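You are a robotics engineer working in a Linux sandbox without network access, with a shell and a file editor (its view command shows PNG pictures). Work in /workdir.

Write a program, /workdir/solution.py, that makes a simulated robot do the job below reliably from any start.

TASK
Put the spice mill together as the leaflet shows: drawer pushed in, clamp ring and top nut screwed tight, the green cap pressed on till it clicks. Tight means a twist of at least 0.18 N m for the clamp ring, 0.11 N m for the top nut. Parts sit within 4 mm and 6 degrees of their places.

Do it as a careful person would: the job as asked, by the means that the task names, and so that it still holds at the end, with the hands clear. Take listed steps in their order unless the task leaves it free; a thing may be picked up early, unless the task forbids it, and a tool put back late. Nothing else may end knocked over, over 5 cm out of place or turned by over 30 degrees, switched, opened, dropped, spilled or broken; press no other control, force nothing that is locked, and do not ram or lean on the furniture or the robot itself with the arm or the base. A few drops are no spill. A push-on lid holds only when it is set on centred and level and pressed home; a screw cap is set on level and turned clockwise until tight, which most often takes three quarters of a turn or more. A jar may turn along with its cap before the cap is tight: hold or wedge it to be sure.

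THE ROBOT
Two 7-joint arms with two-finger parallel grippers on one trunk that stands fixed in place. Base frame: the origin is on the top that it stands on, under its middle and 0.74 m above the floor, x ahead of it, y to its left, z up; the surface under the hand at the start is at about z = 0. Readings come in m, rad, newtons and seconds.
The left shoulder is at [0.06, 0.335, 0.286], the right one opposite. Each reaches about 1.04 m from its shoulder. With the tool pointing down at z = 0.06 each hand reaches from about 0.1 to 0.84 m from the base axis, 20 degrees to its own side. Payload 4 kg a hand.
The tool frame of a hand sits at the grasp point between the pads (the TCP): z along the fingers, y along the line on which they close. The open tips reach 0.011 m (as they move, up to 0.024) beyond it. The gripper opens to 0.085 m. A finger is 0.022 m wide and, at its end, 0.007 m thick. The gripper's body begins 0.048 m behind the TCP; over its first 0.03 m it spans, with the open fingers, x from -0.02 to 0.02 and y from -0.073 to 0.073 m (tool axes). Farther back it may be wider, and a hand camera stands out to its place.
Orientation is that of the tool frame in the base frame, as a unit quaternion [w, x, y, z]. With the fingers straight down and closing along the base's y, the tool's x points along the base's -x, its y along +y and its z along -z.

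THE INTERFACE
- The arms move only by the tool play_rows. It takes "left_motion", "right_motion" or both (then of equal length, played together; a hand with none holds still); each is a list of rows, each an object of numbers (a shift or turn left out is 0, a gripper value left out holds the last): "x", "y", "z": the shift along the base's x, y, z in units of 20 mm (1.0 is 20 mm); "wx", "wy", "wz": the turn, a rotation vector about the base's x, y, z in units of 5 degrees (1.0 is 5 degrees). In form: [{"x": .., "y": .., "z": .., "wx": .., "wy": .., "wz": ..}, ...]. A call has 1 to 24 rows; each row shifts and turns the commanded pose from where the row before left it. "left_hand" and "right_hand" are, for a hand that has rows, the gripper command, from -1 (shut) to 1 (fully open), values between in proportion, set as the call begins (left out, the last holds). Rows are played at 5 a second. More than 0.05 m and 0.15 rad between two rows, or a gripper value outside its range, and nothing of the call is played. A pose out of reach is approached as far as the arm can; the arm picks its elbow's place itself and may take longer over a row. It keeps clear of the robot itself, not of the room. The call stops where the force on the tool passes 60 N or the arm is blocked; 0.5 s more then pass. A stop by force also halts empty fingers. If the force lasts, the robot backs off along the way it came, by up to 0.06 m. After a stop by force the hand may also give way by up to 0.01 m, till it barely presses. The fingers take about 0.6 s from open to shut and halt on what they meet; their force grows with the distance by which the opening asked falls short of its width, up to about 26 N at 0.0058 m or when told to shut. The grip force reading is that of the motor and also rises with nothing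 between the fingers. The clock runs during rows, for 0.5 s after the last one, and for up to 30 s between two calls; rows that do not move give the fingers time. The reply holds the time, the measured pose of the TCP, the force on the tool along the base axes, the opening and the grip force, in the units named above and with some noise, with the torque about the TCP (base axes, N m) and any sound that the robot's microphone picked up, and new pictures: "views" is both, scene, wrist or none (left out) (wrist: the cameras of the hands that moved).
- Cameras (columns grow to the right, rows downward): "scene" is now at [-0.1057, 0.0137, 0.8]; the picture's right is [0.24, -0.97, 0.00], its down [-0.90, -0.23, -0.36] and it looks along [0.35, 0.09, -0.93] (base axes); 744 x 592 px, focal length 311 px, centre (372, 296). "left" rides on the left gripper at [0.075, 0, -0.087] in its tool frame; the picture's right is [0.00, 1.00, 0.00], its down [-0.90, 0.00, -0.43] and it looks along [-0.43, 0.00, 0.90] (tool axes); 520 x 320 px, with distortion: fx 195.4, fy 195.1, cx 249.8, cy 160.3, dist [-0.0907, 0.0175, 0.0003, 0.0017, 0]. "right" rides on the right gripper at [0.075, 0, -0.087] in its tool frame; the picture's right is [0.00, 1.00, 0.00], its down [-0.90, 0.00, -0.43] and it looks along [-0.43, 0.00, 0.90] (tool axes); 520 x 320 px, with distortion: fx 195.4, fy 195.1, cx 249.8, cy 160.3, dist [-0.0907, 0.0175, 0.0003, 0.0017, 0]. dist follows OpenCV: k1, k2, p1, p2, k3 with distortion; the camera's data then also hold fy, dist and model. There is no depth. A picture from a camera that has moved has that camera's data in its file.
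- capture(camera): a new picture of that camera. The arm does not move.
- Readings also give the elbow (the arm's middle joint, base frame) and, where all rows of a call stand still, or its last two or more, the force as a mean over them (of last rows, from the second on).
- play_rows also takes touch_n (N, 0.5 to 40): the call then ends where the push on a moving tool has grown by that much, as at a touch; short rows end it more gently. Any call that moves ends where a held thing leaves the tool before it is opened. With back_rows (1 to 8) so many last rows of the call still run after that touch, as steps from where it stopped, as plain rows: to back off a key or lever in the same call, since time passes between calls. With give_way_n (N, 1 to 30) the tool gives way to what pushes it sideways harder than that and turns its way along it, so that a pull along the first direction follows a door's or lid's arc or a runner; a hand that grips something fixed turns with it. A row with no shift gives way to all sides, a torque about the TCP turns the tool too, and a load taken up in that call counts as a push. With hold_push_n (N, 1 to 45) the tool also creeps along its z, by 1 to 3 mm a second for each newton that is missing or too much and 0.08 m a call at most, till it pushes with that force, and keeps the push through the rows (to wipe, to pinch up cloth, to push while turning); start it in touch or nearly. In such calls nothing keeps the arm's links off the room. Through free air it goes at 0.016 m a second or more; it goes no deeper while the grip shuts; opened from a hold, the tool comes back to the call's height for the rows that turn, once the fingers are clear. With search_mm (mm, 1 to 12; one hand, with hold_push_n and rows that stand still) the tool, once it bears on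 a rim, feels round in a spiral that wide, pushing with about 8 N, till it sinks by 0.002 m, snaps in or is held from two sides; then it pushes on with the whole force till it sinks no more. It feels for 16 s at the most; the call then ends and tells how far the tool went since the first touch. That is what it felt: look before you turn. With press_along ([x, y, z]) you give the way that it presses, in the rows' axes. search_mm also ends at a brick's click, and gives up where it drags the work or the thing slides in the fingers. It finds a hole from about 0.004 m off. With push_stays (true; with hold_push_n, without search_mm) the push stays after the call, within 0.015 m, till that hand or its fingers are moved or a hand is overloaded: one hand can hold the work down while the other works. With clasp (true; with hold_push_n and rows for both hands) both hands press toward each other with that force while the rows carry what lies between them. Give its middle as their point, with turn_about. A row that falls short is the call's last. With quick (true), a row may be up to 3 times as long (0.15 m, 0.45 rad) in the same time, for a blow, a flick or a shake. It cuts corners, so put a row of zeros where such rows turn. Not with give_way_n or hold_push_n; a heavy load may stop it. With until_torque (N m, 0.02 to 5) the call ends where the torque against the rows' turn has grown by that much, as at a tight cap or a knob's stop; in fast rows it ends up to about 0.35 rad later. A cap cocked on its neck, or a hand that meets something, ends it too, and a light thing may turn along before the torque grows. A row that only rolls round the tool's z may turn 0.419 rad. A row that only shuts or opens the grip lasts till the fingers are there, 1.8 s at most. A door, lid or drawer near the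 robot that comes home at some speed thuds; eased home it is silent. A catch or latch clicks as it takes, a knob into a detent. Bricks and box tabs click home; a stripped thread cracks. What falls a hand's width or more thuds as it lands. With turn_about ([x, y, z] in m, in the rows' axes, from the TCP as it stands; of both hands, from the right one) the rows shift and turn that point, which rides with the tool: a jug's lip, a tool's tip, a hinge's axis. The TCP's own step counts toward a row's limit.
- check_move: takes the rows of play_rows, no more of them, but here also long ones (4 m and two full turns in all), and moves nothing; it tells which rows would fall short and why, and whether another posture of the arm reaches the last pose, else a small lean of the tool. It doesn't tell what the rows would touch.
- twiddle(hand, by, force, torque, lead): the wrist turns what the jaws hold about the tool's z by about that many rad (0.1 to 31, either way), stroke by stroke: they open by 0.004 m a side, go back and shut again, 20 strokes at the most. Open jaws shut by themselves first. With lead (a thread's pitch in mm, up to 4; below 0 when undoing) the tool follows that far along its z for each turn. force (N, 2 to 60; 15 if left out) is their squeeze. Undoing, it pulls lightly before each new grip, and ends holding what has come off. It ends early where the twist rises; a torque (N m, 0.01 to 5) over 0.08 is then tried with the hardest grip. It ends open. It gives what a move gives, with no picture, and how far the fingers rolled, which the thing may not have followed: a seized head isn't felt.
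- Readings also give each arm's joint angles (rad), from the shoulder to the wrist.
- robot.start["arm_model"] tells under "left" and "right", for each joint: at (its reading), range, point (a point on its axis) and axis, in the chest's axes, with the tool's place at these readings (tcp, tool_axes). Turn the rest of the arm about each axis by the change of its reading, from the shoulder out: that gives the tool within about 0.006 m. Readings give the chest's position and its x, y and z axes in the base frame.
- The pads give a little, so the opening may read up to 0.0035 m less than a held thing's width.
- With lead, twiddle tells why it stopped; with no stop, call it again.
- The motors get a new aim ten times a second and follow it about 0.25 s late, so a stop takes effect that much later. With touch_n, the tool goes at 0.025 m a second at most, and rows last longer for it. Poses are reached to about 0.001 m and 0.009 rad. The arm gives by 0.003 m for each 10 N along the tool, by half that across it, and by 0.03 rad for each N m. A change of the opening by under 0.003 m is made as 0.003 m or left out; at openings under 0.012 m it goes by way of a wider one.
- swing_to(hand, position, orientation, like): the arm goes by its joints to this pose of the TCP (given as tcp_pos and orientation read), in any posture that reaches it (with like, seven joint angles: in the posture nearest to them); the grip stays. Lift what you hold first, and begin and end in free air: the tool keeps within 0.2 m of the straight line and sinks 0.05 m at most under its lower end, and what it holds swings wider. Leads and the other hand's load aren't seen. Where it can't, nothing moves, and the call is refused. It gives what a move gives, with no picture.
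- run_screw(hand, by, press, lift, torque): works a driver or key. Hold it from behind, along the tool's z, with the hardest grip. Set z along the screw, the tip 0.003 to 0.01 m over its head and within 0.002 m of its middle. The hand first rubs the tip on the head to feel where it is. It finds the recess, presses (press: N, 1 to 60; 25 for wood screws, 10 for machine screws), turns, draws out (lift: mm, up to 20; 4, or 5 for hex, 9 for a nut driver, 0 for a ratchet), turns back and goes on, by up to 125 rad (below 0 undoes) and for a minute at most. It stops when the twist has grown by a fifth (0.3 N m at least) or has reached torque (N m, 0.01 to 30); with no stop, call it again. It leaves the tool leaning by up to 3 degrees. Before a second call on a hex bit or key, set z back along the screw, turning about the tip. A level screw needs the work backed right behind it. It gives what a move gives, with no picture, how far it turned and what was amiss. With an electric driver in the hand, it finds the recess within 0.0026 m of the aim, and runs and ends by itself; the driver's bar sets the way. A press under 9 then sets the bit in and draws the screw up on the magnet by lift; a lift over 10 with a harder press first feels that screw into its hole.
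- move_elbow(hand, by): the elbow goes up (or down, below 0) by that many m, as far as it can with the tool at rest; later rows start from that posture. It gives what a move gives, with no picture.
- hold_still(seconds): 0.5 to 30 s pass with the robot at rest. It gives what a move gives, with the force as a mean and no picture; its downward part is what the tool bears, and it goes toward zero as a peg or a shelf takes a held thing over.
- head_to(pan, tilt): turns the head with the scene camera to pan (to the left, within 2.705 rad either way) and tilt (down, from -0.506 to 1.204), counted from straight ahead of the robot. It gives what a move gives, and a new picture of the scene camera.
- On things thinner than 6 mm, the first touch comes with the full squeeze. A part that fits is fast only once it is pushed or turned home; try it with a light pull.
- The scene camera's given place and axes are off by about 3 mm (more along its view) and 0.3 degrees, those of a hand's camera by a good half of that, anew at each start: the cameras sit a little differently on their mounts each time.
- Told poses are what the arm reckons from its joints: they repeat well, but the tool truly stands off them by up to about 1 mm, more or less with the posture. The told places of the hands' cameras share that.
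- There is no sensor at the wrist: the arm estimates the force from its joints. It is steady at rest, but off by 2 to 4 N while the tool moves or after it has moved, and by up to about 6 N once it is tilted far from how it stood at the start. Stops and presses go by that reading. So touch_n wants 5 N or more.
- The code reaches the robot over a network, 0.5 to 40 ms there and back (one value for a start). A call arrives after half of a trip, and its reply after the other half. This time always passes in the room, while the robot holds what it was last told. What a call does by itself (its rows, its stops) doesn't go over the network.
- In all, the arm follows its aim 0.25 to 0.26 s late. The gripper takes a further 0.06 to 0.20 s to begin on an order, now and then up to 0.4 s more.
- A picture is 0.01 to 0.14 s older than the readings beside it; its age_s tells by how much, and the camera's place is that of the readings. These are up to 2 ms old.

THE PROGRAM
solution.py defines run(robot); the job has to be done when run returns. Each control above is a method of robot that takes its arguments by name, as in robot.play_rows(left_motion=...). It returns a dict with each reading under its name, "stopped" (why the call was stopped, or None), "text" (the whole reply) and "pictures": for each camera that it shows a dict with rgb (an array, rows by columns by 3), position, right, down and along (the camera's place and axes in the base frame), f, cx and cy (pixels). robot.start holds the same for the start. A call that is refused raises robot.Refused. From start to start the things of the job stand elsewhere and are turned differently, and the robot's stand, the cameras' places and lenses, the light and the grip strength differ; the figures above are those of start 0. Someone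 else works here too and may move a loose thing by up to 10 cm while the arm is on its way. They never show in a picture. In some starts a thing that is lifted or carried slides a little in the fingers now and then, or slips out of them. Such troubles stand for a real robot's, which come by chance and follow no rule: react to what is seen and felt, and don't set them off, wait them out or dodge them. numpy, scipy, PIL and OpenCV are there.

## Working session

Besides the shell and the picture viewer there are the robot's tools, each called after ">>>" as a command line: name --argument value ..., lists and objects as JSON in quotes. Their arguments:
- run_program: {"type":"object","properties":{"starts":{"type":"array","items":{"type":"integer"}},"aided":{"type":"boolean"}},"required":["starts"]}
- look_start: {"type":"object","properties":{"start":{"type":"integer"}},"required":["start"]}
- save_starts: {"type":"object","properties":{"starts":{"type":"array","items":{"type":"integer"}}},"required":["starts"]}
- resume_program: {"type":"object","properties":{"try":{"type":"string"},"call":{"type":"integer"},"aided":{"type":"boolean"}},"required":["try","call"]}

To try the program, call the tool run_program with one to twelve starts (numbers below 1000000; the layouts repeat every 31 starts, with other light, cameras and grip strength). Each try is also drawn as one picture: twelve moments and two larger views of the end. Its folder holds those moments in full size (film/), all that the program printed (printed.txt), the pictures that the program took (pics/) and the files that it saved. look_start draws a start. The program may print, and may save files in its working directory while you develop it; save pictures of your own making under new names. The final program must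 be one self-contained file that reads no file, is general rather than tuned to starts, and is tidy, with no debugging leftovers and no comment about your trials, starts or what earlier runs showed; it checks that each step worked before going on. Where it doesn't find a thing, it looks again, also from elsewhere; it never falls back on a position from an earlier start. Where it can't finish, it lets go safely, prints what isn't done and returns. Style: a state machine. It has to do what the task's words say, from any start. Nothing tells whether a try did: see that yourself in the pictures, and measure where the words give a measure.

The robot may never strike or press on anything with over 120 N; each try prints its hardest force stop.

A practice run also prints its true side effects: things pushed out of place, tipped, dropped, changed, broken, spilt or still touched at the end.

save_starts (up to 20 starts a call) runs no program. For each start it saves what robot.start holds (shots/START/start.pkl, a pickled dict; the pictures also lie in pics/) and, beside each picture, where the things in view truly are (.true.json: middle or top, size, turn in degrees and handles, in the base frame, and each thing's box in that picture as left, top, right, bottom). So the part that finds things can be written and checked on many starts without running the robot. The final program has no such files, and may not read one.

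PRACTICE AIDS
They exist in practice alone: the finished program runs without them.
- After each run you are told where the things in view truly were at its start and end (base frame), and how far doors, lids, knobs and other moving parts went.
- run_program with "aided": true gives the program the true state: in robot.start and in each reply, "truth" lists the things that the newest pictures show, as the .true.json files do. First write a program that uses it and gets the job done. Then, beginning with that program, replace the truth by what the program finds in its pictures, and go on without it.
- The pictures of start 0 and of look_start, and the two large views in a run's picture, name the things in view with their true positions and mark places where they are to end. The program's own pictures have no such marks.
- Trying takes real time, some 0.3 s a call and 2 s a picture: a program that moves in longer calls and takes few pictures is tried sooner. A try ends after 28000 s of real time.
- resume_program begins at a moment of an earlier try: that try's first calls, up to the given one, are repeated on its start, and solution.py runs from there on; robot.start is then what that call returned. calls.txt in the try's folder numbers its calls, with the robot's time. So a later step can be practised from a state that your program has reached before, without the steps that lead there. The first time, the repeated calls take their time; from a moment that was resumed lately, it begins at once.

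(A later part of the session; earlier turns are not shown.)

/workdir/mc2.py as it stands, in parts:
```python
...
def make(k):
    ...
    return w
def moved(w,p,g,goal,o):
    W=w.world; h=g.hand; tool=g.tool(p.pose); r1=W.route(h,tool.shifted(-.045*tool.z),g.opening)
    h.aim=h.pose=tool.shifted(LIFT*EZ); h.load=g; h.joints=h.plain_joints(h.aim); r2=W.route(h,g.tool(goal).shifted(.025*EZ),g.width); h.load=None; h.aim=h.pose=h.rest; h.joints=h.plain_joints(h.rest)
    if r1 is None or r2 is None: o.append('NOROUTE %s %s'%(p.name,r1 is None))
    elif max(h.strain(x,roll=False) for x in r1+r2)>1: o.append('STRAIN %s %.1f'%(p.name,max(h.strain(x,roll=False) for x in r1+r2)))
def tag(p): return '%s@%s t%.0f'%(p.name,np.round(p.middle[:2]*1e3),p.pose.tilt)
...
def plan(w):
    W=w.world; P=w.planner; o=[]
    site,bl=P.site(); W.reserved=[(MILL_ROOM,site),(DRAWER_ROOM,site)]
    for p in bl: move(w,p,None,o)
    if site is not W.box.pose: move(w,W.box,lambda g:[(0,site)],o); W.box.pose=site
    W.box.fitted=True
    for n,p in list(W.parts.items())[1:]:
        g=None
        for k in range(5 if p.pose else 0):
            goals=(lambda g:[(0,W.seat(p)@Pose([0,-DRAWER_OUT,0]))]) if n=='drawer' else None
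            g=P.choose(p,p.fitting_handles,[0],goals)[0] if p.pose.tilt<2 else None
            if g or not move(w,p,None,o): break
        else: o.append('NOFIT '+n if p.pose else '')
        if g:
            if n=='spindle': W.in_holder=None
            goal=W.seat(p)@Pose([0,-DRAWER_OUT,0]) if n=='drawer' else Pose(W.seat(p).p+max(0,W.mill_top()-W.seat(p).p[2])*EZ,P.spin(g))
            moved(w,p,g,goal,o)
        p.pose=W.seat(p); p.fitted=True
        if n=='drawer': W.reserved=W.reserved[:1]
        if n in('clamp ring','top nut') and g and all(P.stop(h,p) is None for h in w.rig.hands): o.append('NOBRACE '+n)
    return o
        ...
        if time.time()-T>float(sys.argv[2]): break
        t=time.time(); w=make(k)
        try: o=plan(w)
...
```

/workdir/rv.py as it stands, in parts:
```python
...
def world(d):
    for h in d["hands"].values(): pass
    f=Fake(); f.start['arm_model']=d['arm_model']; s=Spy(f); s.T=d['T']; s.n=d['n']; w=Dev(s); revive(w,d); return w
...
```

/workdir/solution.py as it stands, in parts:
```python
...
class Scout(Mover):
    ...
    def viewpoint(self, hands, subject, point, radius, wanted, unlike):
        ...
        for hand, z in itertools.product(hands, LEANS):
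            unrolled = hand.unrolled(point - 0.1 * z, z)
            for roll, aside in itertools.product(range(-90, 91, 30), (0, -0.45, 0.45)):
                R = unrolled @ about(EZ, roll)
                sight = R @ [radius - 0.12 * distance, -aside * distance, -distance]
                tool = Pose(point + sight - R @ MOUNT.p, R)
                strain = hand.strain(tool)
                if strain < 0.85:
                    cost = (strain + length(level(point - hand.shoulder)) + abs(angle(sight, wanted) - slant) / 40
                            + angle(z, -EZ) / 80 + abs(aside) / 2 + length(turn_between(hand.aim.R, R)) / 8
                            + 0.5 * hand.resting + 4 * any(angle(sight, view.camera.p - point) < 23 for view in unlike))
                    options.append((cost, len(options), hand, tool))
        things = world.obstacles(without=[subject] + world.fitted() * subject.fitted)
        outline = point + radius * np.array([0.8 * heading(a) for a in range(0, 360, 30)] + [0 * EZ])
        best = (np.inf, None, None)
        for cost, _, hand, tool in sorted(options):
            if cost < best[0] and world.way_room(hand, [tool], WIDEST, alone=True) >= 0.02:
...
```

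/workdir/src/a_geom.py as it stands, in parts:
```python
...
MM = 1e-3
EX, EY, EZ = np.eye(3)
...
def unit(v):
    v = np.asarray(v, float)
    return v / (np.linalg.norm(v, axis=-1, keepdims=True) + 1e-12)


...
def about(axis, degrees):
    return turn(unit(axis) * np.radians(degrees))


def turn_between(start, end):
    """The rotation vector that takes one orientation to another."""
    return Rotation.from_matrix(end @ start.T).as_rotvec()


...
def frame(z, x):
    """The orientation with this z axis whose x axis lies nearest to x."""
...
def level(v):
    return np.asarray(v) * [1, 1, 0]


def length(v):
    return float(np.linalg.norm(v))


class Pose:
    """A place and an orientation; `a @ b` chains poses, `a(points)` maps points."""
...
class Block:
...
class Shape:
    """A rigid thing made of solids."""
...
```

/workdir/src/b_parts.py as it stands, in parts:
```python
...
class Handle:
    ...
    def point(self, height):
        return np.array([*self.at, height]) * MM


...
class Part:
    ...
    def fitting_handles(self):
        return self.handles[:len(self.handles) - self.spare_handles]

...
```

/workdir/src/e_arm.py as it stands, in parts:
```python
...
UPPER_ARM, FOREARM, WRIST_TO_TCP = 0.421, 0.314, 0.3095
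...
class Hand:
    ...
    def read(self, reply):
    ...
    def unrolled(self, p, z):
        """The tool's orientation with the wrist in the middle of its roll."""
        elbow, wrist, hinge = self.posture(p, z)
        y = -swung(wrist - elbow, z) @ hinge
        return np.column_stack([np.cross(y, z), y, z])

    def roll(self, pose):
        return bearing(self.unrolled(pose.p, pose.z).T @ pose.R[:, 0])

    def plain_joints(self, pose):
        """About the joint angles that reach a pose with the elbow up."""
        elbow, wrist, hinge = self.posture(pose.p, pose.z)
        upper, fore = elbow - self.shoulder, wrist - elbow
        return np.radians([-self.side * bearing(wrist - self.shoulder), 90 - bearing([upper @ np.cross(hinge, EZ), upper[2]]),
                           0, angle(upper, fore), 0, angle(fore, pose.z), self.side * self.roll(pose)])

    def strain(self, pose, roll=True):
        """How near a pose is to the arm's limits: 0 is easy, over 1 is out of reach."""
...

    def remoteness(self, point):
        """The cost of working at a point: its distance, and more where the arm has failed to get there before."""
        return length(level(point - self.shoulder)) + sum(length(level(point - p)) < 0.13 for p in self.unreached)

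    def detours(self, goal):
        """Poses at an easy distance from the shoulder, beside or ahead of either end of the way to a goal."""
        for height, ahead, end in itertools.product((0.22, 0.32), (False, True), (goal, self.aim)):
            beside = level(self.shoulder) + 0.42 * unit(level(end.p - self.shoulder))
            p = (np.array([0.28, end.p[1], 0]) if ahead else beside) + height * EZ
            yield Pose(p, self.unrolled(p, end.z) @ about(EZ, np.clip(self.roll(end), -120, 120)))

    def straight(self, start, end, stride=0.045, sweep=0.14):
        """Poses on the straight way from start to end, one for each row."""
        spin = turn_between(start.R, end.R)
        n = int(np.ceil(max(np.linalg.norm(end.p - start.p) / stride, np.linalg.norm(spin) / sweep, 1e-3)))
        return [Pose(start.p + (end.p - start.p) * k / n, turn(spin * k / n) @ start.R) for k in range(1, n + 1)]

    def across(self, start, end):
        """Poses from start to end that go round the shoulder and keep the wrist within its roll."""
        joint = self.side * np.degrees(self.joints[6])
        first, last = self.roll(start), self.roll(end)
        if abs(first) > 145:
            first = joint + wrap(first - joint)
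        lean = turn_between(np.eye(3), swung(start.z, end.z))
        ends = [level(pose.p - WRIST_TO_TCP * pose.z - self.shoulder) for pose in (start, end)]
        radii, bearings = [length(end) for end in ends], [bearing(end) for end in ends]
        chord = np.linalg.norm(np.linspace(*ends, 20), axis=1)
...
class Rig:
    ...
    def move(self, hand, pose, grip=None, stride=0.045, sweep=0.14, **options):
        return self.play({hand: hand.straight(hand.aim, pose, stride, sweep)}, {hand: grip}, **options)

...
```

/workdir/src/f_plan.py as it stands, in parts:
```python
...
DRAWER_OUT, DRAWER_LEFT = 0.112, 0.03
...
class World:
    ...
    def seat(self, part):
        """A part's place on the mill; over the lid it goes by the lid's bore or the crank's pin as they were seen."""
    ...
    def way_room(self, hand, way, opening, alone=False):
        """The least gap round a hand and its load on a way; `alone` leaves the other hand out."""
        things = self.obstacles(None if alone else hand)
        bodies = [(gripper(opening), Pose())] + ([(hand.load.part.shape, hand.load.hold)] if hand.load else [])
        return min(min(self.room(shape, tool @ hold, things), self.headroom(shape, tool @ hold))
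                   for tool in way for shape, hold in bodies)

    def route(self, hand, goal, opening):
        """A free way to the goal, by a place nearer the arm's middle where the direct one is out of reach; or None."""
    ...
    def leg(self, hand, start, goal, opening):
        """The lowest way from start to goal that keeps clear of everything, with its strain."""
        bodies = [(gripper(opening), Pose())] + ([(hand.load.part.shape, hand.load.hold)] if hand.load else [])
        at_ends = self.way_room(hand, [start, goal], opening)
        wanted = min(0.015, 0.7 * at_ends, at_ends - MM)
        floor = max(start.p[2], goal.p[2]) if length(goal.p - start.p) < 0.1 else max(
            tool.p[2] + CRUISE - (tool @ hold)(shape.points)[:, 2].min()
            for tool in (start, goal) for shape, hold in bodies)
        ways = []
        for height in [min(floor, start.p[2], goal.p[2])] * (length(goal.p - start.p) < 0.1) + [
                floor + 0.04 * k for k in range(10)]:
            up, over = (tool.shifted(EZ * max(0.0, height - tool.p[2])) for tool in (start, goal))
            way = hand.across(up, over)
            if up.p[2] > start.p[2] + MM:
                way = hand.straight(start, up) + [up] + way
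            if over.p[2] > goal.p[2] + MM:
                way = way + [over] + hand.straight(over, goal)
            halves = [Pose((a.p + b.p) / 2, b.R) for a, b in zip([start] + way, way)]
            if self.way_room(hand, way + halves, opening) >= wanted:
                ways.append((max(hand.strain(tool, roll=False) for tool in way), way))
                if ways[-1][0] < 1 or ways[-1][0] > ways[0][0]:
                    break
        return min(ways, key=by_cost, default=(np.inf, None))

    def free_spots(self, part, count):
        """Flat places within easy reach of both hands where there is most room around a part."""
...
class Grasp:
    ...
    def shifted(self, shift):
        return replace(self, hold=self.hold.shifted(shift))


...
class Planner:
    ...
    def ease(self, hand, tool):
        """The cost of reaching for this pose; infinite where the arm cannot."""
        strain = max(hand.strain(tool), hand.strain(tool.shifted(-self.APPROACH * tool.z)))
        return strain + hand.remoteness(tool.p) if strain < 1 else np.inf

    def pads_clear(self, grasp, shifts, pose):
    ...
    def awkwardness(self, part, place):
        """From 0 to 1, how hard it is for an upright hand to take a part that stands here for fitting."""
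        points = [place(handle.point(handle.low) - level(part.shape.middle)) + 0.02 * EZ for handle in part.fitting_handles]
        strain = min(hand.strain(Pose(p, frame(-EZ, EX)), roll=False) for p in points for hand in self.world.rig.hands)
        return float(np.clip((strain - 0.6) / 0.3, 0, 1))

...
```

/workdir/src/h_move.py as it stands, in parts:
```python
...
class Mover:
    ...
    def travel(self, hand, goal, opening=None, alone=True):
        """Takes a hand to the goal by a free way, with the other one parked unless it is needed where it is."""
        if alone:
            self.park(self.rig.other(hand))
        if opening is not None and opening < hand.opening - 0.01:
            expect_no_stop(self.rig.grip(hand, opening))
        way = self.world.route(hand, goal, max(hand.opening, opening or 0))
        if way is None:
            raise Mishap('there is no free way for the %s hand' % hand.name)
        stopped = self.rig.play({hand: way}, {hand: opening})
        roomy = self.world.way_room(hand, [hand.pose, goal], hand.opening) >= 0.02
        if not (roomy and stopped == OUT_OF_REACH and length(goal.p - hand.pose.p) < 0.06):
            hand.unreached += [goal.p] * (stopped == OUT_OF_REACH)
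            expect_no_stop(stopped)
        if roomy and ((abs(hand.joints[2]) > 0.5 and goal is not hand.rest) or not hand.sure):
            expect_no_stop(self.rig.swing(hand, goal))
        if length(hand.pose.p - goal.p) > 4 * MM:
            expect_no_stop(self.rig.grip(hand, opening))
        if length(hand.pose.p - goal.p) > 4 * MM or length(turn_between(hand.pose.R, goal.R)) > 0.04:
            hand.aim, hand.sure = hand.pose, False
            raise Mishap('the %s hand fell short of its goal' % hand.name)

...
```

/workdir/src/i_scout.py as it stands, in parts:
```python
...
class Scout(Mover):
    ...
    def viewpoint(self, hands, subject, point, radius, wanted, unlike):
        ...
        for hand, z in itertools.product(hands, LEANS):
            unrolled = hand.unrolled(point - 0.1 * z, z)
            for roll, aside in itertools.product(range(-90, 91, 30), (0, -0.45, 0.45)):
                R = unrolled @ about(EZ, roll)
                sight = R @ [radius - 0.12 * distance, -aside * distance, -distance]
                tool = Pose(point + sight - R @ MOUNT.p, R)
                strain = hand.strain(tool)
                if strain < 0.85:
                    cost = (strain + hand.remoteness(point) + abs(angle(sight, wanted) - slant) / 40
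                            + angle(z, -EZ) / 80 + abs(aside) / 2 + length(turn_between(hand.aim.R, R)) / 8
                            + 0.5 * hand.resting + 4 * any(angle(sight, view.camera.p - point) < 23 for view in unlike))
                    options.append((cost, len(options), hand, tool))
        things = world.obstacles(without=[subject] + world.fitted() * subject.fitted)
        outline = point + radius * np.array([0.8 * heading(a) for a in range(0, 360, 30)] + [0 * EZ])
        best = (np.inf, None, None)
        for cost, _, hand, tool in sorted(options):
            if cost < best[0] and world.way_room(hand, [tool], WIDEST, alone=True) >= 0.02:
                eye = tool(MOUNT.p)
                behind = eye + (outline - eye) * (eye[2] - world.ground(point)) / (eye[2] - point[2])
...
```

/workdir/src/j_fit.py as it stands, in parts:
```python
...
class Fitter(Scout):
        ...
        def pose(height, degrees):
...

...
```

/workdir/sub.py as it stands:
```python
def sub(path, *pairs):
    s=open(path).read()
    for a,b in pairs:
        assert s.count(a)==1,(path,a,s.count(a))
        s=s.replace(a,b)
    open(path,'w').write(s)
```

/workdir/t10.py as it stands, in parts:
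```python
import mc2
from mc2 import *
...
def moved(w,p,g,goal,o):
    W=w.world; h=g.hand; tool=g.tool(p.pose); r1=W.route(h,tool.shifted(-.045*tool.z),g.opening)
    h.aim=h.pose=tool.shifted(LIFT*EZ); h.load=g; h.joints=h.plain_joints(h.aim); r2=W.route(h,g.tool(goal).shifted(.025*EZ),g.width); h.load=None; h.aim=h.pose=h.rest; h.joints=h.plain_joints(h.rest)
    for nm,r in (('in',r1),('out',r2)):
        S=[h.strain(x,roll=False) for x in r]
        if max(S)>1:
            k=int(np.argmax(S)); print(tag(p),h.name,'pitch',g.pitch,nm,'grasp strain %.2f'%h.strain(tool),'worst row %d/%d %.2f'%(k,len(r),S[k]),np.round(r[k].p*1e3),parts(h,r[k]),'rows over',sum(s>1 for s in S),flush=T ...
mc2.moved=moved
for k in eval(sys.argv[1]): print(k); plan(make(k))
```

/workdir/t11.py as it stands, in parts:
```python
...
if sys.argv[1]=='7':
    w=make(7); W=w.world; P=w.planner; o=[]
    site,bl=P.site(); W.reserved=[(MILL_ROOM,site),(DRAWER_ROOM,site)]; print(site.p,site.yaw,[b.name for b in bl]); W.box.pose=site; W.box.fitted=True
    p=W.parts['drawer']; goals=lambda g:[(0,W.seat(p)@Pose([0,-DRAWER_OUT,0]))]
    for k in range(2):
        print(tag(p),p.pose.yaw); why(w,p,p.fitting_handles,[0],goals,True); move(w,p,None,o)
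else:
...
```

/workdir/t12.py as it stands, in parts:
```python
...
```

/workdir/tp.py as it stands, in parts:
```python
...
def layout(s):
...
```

```bash
cd /workdir && python - <<'EOF'
from sub import sub
sub('src/e_arm.py',('''        for height, ahead, end in itertools.product((0.22, 0.32), (False, True), (goal, self.aim)):
            beside = level(self.shoulder) + 0.42 * unit(level(end.p - self.shoulder))
            p = (np.array([0.28, end.p[1], 0]) if ahead else beside) + height * EZ
            yield Pose(p, self.unrolled(p, end.z) @ about(EZ, np.clip(self.roll(end), -120, 120)))
''','''        for height, radius, end in itertools.product((0.22, 0.32, 0.13), (0.42, None, 0.6), (goal, self.aim)):
            out = unit(level(end.p - self.shoulder))
            p = (level(self.shoulder) + radius * out if radius else np.array([0.28, end.p[1], 0])) + height * EZ
            yield Pose(p, self.unrolled(p, end.z) @ about(EZ, np.clip(self.roll(end), -120, 120)))
'''))
s=open('mc2.py').read()
s=s.replace("    elif max(h.strain(x,roll=False) for x in r1+r2)>1:","    elif any(length(b.p-a.p)>.05 or length(turn_between(a.R,b.R))>.15 for r in (r1,r2) for a,b in zip(r,r[1:])): o.append('STEP '+p.name)\n    elif max(h.strain(x,roll=False) for x in r1+r2)>1.1:")
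s=s.replace("t=time.time(); w=make(k)","""t=time.time(); w=make(k) if k>=0 else real(-k)""").replace("def moved(","""def real(s):
    w=layout(s); W=w.world; r=world(ref).world; d=level(W.board.p-r.board.p)
    W.clutter=Shape(*[Block(*((x.span+d[:,None])/MM)) for x in r.clutter.solids])
    for h in w.rig.hands: h.joints=h.plain_joints(h.rest)
    return w
def moved(""",1)
open('mc2.py','w').write(s)
EOF
export OMP_NUM_THREADS=1 OPENBLAS_NUM_THREADS=1; (python mc2.py "[2,7,-22,-23]+list(range(13,100))" 240 > /tmp/o1 2>&1 &  python mc2.py "[-20,100]+list(range(111,200))" 240 > /tmp/o2 2>&1; wait); cat /tmp/o1 /tmp/o2
```

```text
2 [ 340. -130.] clamp:r-15>0, crank:r-30>0, knob:r-45>0, STRAIN cap 1.5 24s
7 [340.  70.] box:l0>0, drawe:l-15>0, hoppe:r0>0, crank:r0>0, top n:l-45>0 22s
-22 [290.  70.] box:l-15>0, drawe:l-15>0, clamp:l-30>0, hoppe:r0>0, top n:r-60>15, knob:l15>0 36s
-23 [ 340. -130.] box:l0>0, crank:r-15>0, ,  7s
13 [340. 170.] box:l0>0, hoppe:r0>0, lock :l-30>0, knob:r45>0 29s
14 [290. 120.] box:l0>0, drawe:l-15>0, burr :l-45>0, lock :l-15>0 18s
15 [340.  70.] box:l0>0, clamp:l-30>0, top n:l-135>90, top n:l75>30 21s
16 [290.  20.] box:l0>0, hoppe:r0>0, cap:r-30>0 21s
17 [340. 120.] box:l0>0, crank:r-30>0 13s
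18 [340. -30.] drawe:l0>0, top n:r-45>0, cap:r105>90, cap:r75>15 17s
19 [290. -30.] box:r0>0, clamp:l-30>0, top n:r-15>0, knob:r-45>0 22s
20 [ 340. -130.] box:r0>0, hoppe:r0>0, top n:r-15>0, knob:r-45>0, cap:r-30>0 28s
-20 [290. 120.] box:l0>0, burr :r-15>0, hoppe:r0>0, knob:r-45>0, cap:l-30>0 28s
100 [340. 120.] box:r0>0, top n:r150>105, top n:r60>15 17s
111 [ 290. -130.] box:l0>0, clamp:l-15>0, hoppe:r0>0, crank:r-15>0, top n:r-60>15, knob:r-15>0 24s
112 [ 290. -130.] box:l0>0, crank:r-15>0, top n:r-60>15, knob:r-15>0 14s
113 [ 290. -130.] box:l0>0, crank:r-30>0, top n:r-15>0, knob:r-30>0, cap:r-45>0 23s
114 [290. 120.] box:r0>0, crank:l-15>0 14s
115 [290.  70.] box:r0>0, drawe:l0>0, drawe:l0>0, drawe:l0>0, drawe:l0>0, drawe:l0>0, NOFIT drawer, burr :l-30>0, knob:r-45>0, cap:r-30>0 28s
116 [ 290. -130.] box:l0>0, clamp:l-30>0, crank:r-45>0, STRAIN top nut 1.6, knob:r-15>0, cap:r-30>0 33s
117 [290. 170.] box:r0>0, burr :l-60>15, crank:r-30>0, lock :l-15>0, top n:r-15>0 23s
118 [290. 170.] box:r0>0, drawe:l-15>0, burr :l-30>0, hoppe:r0>0, lock :l-15>0, knob:r-15>0, NONE cap@[ 14. -73.] t0 43s
```

```bash
cd /workdir && python - <<'EOF'
s=open('t10.py').read()
s=s.replace("'rows over',sum(s>1 for s in S),flush=True)","""'rows over',sum(s>1 for s in S),flush=True)
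            if nm=='in' and max(S)>1.2:
                goal=r[-1]; print('  box',W.box.pose.p*1e3,'goal',goal.p*1e3,'roll %.0f'%h.roll(goal))
                for via in h.detours(goal): print('   via',via.p*1e3,'%.2f'%h.strain(via),'%.0f'%(1e3*W.way_room(h,[via],g.opening)),(W.leg(h,h.aim,via,g.opening)[0],W.leg(h,via,goal,g.opening)[0]) if h.strain(via)<1 else '')""")
s=s.replace("    for nm,r in (('in',r1)","    for nm,r in (('in',r1)")
open('t10.py','w').write(s)
s=open('t11.py').read().replace("=='7':\n    w=make(7)","=='7':\n    w=make(115)").replace("        print(tag(p),p.pose.yaw); why","        print(tag(p),p.pose.yaw,W.free_spots(p,5)); why")
open('t11.py','w').write(s)
EOF
export OMP_NUM_THREADS=1 OPENBLAS_NUM_THREADS=1; (python t10.py "[2]" > /tmp/o1 2>&1 & (python t11.py 7; python t10.py "[116]") > /tmp/o2 2>&1; wait); cat /tmp/o1 /tmp/o2 | cut -c1-260
```

```text
2
cap@[ 203. -342.] t0 left pitch 0 in grasp strain 0.78 worst row 42/48 1.53 [ 203. -342.  259.] hyp 692 span 747 brg -78 mast 0.3 bend 112 rows over 5
  box [ 308.  -170.1   12. ] goal [ 203.  -341.6   83. ] roll 33
   via [146.7 -75.5 220. ] 0.28 20 (0.2753129667437335, np.float64(2.589908555154111))
   via [203.4 730.1 220. ] 0.00 20 (0.0, np.float64(1.533930705604428))
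   via [ 280.  -341.6  220. ] 1.61 20 
   via [280.  673.7 220. ] 0.00 20 (0.0, np.float64(1.533930705604428))
   via [ 184.  -251.6  220. ] 0.28 -6 (0.2753129667437335, np.float64(1.7626554523932612))
   via [265.  899.2 220. ] 0.11 20 (np.float64(0.10807728317214929), np.float64(1.533930705604428))
   via [146.7 -75.5 320. ] 0.28 20 (0.2753129667437335, np.float64(2.589908555154111))
   via [203.4 730.1 320. ] 0.00 20 (0.0, np.float64(1.533930705604428))
   via [ 280.  -341.6  320. ] 2.15 20 
   via [280.  673.7 320. ] 0.00 20 (0.0, np.float64(1.533930705604428))
   via [ 184.  -251.6  320. ] 0.73 10 (np.float64(0.7345646474825527), np.float64(1.7626554523932612))
   via [265.  899.2 320. ] 0.73 20 (np.float64(0.7345646474726432), np.float64(1.533930705604428))
   via [146.7 -75.5 130. ] 0.28 20 (0.2753129667437335, np.float64(2.589908555154111))
   via [203.4 730.1 130. ] 0.00 20 (0.0, np.float64(1.533930705604428))
   via [ 280.  -341.6  130. ] 1.26 20 
   via [280.  673.7 130. ] 0.00 20 (0.0, np.float64(1.533930705604428))
   via [ 184.  -251.6  130. ] 0.28 -6 (0.27531296674728173, np.float64(1.7626554523932612))
   via [265.  899.2 130. ] 0.00 20 (0.0, np.float64(1.533930705604428))
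[ 0.3 -0.   0. ] -60.000000000300034 []
drawer@[298. 397.] t0 176.22997692785657 [array([0.3, 0.4, 0. ]), array([0.2, 0.4, 0. ]), array([0. , 0.2, 0. ])]
('left', 0) goal ease inf room 5.1 roll 158 []
('left', 0) goal ease inf room 20.0 roll 160 []
[(('left', 0, 'ok'), 2)]
drawer@[310. 390.] t0 -150.00000000021 [array([0.3, 0.4, 0. ]), array([0.2, 0.4, 0. ]), array([0. , 0.2, 0. ])]
('left', 0) goal ease inf room 5.1 roll 158 []
[(('left', 0, 'ok'), 1)]
116
top nut@[ 217. -343.] t0 left pitch 0 in grasp strain 0.84 worst row 42/48 1.58 [ 217. -343.  257.] hyp 696 span 751 brg -77 mast 0.2 bend 112 rows over 6
  box [ 280. -150.   12.] goal [ 217.  -343.    82.4] roll 45
   via [154.6 -73.8 220. ] 0.23 20 (0.22528882924221963, np.float64(2.3364199474039937))
   via [203.4 730.1 220. ] 0.00 20 (0.0, np.float64(1.5842754297113584))
   via [ 280. -343.  220.] 1.62 20 
   via [280.  673.7 220. ] 0.00 20 (0.0, np.float64(1.5842754297113584))
   via [ 195.2 -249.1  220. ] 0.23 6 (np.float64(0.3220669048593226), np.float64(2.062198183288866))
   via [265.  899.2 220. ] 0.11 20 (np.float64(0.10807728317214929), np.float64(1.5842754297113584))
   via [154.6 -73.8 320. ] 0.23 20 (0.22528882924221963, np.float64(2.3364199474039937))
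   via [203.4 730.1 320. ] 0.00 20 (0.0, np.float64(1.5842754297113584))
   via [ 280. -343.  320.] 2.17 20 
   via [280.  673.7 320. ] 0.00 20 (0.0, np.float64(1.5842754297113584))
   via [ 195.2 -249.1  320. ] 0.73 9 (np.float64(0.7345646474826177), np.float64(1.8109453217430689))
   via [265.  899.2 320. ] 0.73 20 (np.float64(0.7345646474726432), np.float64(1.5842754297113584))
   via [154.6 -73.8 130. ] 0.23 20 (0.22528882924221963, np.float64(2.3364199474039937))
   via [203.4 730.1 130. ] 0.00 20 (0.0, np.float64(1.5842754297113584))
   via [ 280. -343.  130.] 1.28 20 
   via [280.  673.7 130. ] 0.00 20 (0.0, np.float64(1.5842754297113584))
   via [ 195.2 -249.1  130. ] 0.23 6 (np.float64(0.3220669048593226), np.float64(2.062198183288866))
   via [265.  899.2 130. ] 0.00 20 (0.0, np.float64(1.5842754297113584))
```

```bash
cd /workdir && python - <<'EOF'
from sub import sub
sub('src/e_arm.py',('''    def across(self, start, end):
''','''    def drawn_in(self, start, way):
        """A way with its poses drawn toward the shoulder where the arm is too short for them."""
        spans = [pose.p - WRIST_TO_TCP * pose.z - self.shoulder for pose in way]
        most = max(0.705, length(spans[-1]))
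        way = [pose.shifted(span * min(0.0, most / length(span) - 1)) for pose, span in zip(way, spans)]
        return [pose for a, b in zip([start] + way, way) for pose in self.straight(a, b, 0.049, 0.149)]

    def across(self, start, end):
'''))
sub('src/f_plan.py',('''            halves = [Pose(''','''            way = hand.drawn_in(start, way)
            halves = [Pose('''),
('''stands here for fitting."""
        points = [place(handle.point(handle.low) - level(part.shape.middle)) + 0.02 * EZ for handle in part.fitting_handles]
        strain = min(hand.strain(Pose(p, frame(-EZ, EX)), roll=False) for p in points for hand in self.world.rig.hands)
''','''stands here and to fit it."""
        keyed = part.name == 'drawer'
        poses = [place @ Pose(-level(part.shape.middle))] + [self.world.seat(part) @ Pose(-DRAWER_OUT * EY)] * keyed
        tools = [Pose(handle.point(handle.low) + 0.02 * EZ, frame(-EZ, side * EX))
                 for handle in part.fitting_handles[:2] for side in (1, -1)]
        strain = min(max(hand.strain(pose @ tool, roll=keyed) for pose in poses)
                     for tool in tools for hand in self.world.rig.hands)
'''))
EOF
sed -n '/^class Pose/,/^def /p' src/a_geom.py | head -50
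export OMP_NUM_THREADS=1 OPENBLAS_NUM_THREADS=1; (python mc2.py "[2,115,7,-22,3,21]" 120 > /tmp/o1 2>&1 & (python t12.py; python mc2.py "[116,12,107,119,120]" 110) > /tmp/o2 2>&1; wait); cat /tmp/o1 /tmp/o2
```

```text
class Pose:
    """A place and an orientation; `a @ b` chains poses, `a(points)` maps points."""

    def __init__(self, p=(0, 0, 0), R=None):
        self.p = np.array(p, float)
        self.R = np.eye(3) if R is None else np.array(R, float)

    def __matmul__(self, other):
        return Pose(self(other.p), self.R @ other.R)

    def __call__(self, points):
        return np.asarray(points) @ self.R.T + self.p

    @property
    def inv(self):
        return Pose(-self.p @ self.R, self.R.T)

    @property
    def z(self):
        return self.R[:, 2]

    @property
    def yaw(self):
        return bearing(self.R[:, 0])

    @property
    def tilt(self):
        return angle(self.z, EZ)

    def shifted(self, shift):
        return Pose(self.p + shift, self.R)

    def turned(self, rotation, pivot):
        return Pose(rotation @ (self.p - pivot) + pivot, rotation @ self.R)


# ----------------------------------------------------------------------------
# Solids and the edges that a camera sees of them (sizes are given in mm)
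# ----------------------------------------------------------------------------


def along_line(a, b, spacing):
2 [ 340. -130.] clamp:r-15>0, crank:r-30>0, knob:r-45>0, NOROUTE cap True 31s
115 [290.  70.] box:r0>0, drawe:l0>0, burr :l-30>0, knob:r-45>0, cap:r-30>0 25s
7 [340.  70.] box:l0>0, drawe:l-15>0, hoppe:r0>0, crank:r0>0, top n:l-45>0 25s
-22 [290.  70.] box:l-15>0, drawe:l-30>0, clamp:l-30>0, hoppe:r0>0, top n:r-60>15, knob:l15>0 40s
right [0.2 0.2 0.1] 12.324894598477528
0 right [220.9  41.8 113.5] direct 0.14 (5, 'top 0.14') route 0.14 5 top 0.14 room 20 steps 0.034 0.135 0.0s
1 left [239.4 199.  165.3] direct 0.00 (13, 'top 0.32') route 0.00 13 top 0.32 room 1 steps 0.047 0.054 0.1s
2 right [249.  308.2 149.8] direct 0.93 (19, 'top 0.41') route 0.93 19 top 0.41 room 17 steps 0.044 0.121 0.4s
3 right [162.6 199.  144.1] direct 0.34 (1, 'top 0.14') route 0.34 1 top 0.14 room 20 steps 0.000 0.000 0.0s
116 [ 290. -130.] box:l0>0, clamp:l-30>0, crank:r-45>0, NOROUTE top nut True, knob:r-15>0, cap:r-30>0 39s
12 [ 290. -130.] box:l0>0, crank:r-30>0, top n:r-30>0, knob:r-15>0, cap:r-30>0 22s
107 [290.  70.] box:l0>0, burr :r-15>0, top n:r-30>0, cap:l-15>0 25s
119 [290. 170.] box:l0>0, burr :l-15>0, clamp:r-30>0, crank:l0>0, lock :l-30>0, top n:l165>105, top n:l90>30, cap:r90>90, cap:l-75>30 34s
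```

```bash
cd /workdir && python - <<'EOF'
from sub import sub
sub('src/e_arm.py',('''    def remoteness(self, point):
        """The cost of working at a point: its distance, and more where the arm has failed to get there before."""
        return length(level(point - self.shoulder)) + sum(length(level(point - p)) < 0.13 for p in self.unreached)
''','''    def wariness(self, point):
        """Extra strain at places that the arm has failed to get to, so that the next attempt goes another way."""
        return 0.4 * sum(length(level(point - p)) < 0.13 for p in self.unreached)
'''))
sub('src/f_plan.py',('''tool.z)))
        return strain + hand.remoteness(tool.p) if strain < 1 else np.inf
''','''tool.z))) + hand.wariness(tool.p)
        return strain + length(level(tool.p - hand.shoulder)) if strain < 1 else np.inf
'''))
sub('src/i_scout.py',("cost = (strain + hand.remoteness(point) + abs(","cost = (strain + length(level(point - hand.shoulder)) + abs("),
("                            + 0.5 * hand.resting + 4 * any(","                            + 0.5 * hand.resting + hand.wariness(point)\n                            + 4 * any("))
sub('src/h_move.py',('''        if way is None:
''','''        if way is None:
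            hand.unreached.append(goal.p)
'''))
s=open('mc2.py').read()
s=s.replace("            if g or not move(w,p,None,o): break","""            if g and W.route(g.hand,g.tool(p.pose).shifted(.045*EZ),g.opening) is None: o.append('retry'); g.hand.unreached.append(g.tool(p.pose).p); continue
            if g or not move(w,p,None,o): break""")
open('mc2.py','w').write(s)
EOF
./mk; export OMP_NUM_THREADS=1 OPENBLAS_NUM_THREADS=1; (python mc2.py "[2]" 120 > /tmp/o1 2>&1 & (python t12.py; python mc2.py "[116]" 110) > /tmp/o2 2>&1; wait); cat /tmp/o1 /tmp/o2; grep -n -i -E "dbg|debug|pickle|truth|Cut\b|remoteness" solution.py; tail -3 solution.py; mkdir -p bak/14; cp src/*.py bak/14
```

```text
2 [ 340. -130.] clamp:r-15>0, crank:r-30>0, knob:r-45>0, retry, cap:r-30>0 36s
right [0.2 0.2 0.1] 12.324894598477528
0 right [220.9  41.8 113.5] direct 0.14 (5, 'top 0.14') route 0.14 5 top 0.14 room 20 steps 0.034 0.135 0.0s
1 left [239.4 199.  165.3] direct 0.00 (13, 'top 0.32') route 0.00 13 top 0.32 room 1 steps 0.047 0.054 0.1s
2 right [249.  308.2 149.8] direct 0.93 (19, 'top 0.41') route 0.93 19 top 0.41 room 17 steps 0.044 0.121 0.4s
3 right [162.6 199.  144.1] direct 0.34 (1, 'top 0.14') route 0.34 1 top 0.14 room 20 steps 0.000 0.000 0.0s
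116 [ 290. -130.] box:l0>0, clamp:l-30>0, crank:r-45>0, retry, top n:r-30>0, knob:r-15>0, cap:r-30>0 40s

def run(robot):
    Job(robot).run()
```

```bash
cd /workdir; ls -la solution.py; cmp solution.py bak/14/solution.py; wc -l solution.py; grep -n "dev\b\|DEBUG\|pickle\|open(" solution.py | head
```

```text
-rw-r--r-- 1 agent agent 137390 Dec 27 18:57 solution.py
2765 solution.pycmp: bak/14/solution.py: No such file or directory
```

```bash
cd /workdir; ls bak/14 | head -30; cp solution.py /tmp/sol_before.py; ./mk >/dev/null 2>&1; cmp solution.py /tmp/sol_before.py && echo same; grep -rIl "22:48" . 2>/dev/null --include=*.txt --include=*.md | head; ls
```

```text
a_geom.py
b_parts.py
c_view.py
e_arm.py
f_plan.py
g_find.py
h_move.py
i_scout.py
j_fit.py
k_job.py
same
bak
both
cases.pkl
dbg.py
dev.py
drop.py
ds.py
dv1.py
ex.py
ex1.py
ex2.py
ex3.py
ex4.py
ex5.py
ex6.py
ex7.py
ex8.py
exlib.py
fake.py
fitdim.py
kin0.py
lib0.py
mc.py
mc2.py
mk
pics
runs
rv.py
sharp.py
shots
show.py
solution.py
src
start0
sub.py
sv.py
t10.py
t11.py
t12.py
t2.py
t3.py
t4.py
t5.py
t6.py
t7.py
t8.py
t9.py
tab.py
tc.py
tp.py
tp2.py
tsv.py
v1.py
vis0.py
worlds
```

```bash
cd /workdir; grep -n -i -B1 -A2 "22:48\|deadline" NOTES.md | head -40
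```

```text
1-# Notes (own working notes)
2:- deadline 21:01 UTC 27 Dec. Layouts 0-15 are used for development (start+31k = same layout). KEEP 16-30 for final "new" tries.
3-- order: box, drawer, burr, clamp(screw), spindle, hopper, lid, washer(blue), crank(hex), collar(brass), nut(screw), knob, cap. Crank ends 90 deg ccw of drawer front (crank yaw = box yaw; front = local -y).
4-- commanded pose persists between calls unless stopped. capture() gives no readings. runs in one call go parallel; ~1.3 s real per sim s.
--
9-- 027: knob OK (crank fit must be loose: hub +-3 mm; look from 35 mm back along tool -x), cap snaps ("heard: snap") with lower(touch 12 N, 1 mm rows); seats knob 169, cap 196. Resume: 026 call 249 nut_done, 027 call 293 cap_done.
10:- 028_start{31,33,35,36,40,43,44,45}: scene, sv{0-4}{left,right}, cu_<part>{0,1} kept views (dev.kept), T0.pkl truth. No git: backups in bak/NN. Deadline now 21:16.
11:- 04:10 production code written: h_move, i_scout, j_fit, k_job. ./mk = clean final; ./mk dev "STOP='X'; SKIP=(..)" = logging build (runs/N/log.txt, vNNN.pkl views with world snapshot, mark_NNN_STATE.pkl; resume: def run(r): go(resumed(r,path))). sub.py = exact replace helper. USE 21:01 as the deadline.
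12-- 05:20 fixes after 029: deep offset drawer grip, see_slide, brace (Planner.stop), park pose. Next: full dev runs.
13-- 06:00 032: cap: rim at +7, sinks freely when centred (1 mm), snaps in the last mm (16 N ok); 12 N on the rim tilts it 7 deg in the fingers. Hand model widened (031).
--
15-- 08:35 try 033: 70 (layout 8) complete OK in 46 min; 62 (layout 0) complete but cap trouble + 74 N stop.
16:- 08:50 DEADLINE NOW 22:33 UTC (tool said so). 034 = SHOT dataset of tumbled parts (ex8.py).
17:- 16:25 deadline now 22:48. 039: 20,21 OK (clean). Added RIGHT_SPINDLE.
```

>>> run_program --starts '[24,25]' --aided false

```text
start 24: the program ran to its end; ended at 1184 s after 427 calls; force stops 0; side effects: none; picture: runs/044_start24/film.png
truly, at the start (base frame, m): spice mill box middle [0.158, 0.012, 0.049], turned -166.0 degrees; mill drawer middle [0.304, 0.386, 0.032], turned 92.0 degrees; burr ring middle [0.235, 0.301, 0.023], turned -96.0 degrees; mill spindle middle [0.39, 0.22, 0.078], turned -90.0 degrees; mill hopper middle [0.455, -0.044, 0.035], turned -4.0 degrees; hopper lid middle [0.382, -0.308, 0.024], turned 17.0 degrees; thrust washer middle [0.436, 0.276, 0.016], turned 1.0 degrees; mill crank middle [0.211, -0.172, 0.035], turned -55.0 degrees; lock collar middle [0.286, 0.288, 0.016], turned 163.0 degrees; crank knob middle [0.221, -0.299, 0.025], turned 71.0 degrees; clamp ring middle [0.327, 0.036, 0.02], turned 33.0 degrees; top nut middle [0.151, -0.154, 0.009], turned -178.0 degrees; knob cap middle [0.327, -0.171, 0.019], turned -2.0 degrees; spice mill leaflet middle [0.58, 0.26, 0.133], turned -90.0 degrees; white work board middle [0.34, 0.07, 0.012], turned -90.0 degrees; yellow t-shirt middle [0.311,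 -0.497, 0.032], its own corners (two of the hem, then the upper outer ends) [[0.315, -0.576, 0.001], [0.307, -0.504, 0.001], [0.409, -0.448, 0.001], [0.234, -0.552, 0.001]], the middle of its top edge [0.333, -0.413, 0.005], 20% lying open
truly, at the end (base frame, m): spice mill box middle [0.268, -0.01, 0.053], turned 157.0 degrees; mill drawer middle [0.277, 0.009, 0.042], turned 157.0 degrees; mill hopper middle [0.269, -0.01, 0.121], turned 71.0 degrees; hopper lid middle [0.269, -0.01, 0.15], turned -8.0 degrees; thrust washer middle [0.269, -0.01, 0.166], turned 30.0 degrees; mill crank middle [0.239, 0.002, 0.194], turned 157.0 degrees; crank knob middle [0.212, 0.014, 0.196], turned -68.0 degrees; clamp ring middle [0.268, -0.01, 0.096], turned -10.0 degrees; top nut middle [0.268, -0.01, 0.199], turned -168.0 degrees; knob cap middle [0.211, 0.014, 0.215], turned -145.0 degrees; checked towel middle [0.324, 0.621, 0.024], its own corners [[0.222, 0.707, 0.005], [0.299, 0.627, 0.001], [0.442, 0.629, 0.001], [0.358, 0.512, 0.002]], 16% lying open; yellow t-shirt middle [0.311, -0.497, 0.032], its own corners (two of the hem, then the upper outer ends) [[0.315, -0.576, 0.001], [0.307, -0.504, 0.001], [0.409, -0.448, 0.001], [0.234, -0.552, 0.001]], the middle of its top edge [0.333, -0.413, 0.005], 20% lying open
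The mill is put together.

start 25: the program ran to its end; ended at 1520 s after 496 calls; force stops 0; side effects: none; picture: runs/044_start25/film.png
truly, at the start (base frame, m): spice mill box middle [0.325, 0.087, 0.053], turned 25.0 degrees; mill drawer middle [0.391, 0.444, 0.032], turned -2.0 degrees; burr ring middle [0.288, 0.284, 0.023], turned 75.0 degrees; mill spindle middle [0.39, 0.22, 0.078], turned -90.0 degrees; mill hopper middle [0.448, -0.089, 0.035], turned 102.0 degrees; hopper lid middle [0.385, -0.303, 0.024], turned -173.0 degrees; thrust washer middle [0.442, 0.104, 0.016], turned -169.0 degrees; mill crank middle [0.262, -0.251, 0.035], turned 11.0 degrees; lock collar middle [0.357, 0.31, 0.016], turned -10.0 degrees; crank knob middle [0.171, -0.177, 0.013], turned 85.0 degrees; clamp ring middle [0.185, 0.156, 0.016], turned -162.0 degrees; top nut middle [0.291, -0.337, 0.021], turned -178.0 degrees; knob cap middle [0.184, -0.31, 0.007], turned 90.0 degrees; white work board middle [0.34, 0.07, 0.012], turned -90.0 degrees; spice mill leaflet middle [0.58, 0.26, 0.133], turned -90.0 degrees; yellow t-shirt middle [0.311, -0.497, 0.032], its own corners (two of the hem, then the upper outer ends) [[0.315, -0.576, 0.001], [0.307, -0.504, 0.001], [0.409, -0.448, 0.001], [0.234, -0.552, 0.001]], the middle of its top edge [0.333, -0.413, 0.005], 20% lying open
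truly, at the end (base frame, m): spice mill box middle [0.289, 0.021, 0.053], turned -3.0 degrees; mill drawer middle [0.288, 0.0, 0.042], turned -4.0 degrees; mill hopper middle [0.289, 0.021, 0.121], turned 179.0 degrees; hopper lid middle [0.29, 0.021, 0.15], turned 159.0 degrees; thrust washer middle [0.291, 0.021, 0.166], turned 164.0 degrees; mill crank middle [0.323, 0.019, 0.193], turned -3.0 degrees; crank knob middle [0.353, 0.017, 0.195], turned -109.0 degrees; clamp ring middle [0.289, 0.021, 0.096], turned -104.0 degrees; top nut middle [0.292, 0.021, 0.199], turned 7.0 degrees; knob cap middle [0.354, 0.017, 0.214], turned -69.0 degrees; checked towel middle [0.324, 0.621, 0.024], its own corners [[0.222, 0.707, 0.005], [0.299, 0.627, 0.001], [0.442, 0.629, 0.001], [0.358, 0.512, 0.002]], 16% lying open; yellow t-shirt middle [0.311, -0.497, 0.032], its own corners (two of the hem, then the upper outer ends) [[0.315, -0.576, 0.001], [0.307, -0.504, 0.001], [0.409, -0.448, 0.001], [0.234, -0.552, 0.001]], the middle of its top edge [0.333, -0.413, 0.005], 20% lying open
Mishap (put the knob on): the left hand fell short of its goal
The mill is put together.
```

```bash
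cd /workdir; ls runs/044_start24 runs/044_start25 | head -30
```

```text
runs/044_start24:
calls.txt
film
film.png
pics
printed.txt
solution.py

runs/044_start25:
calls.txt
film
film.png
pics
printed.txt
solution.py
```

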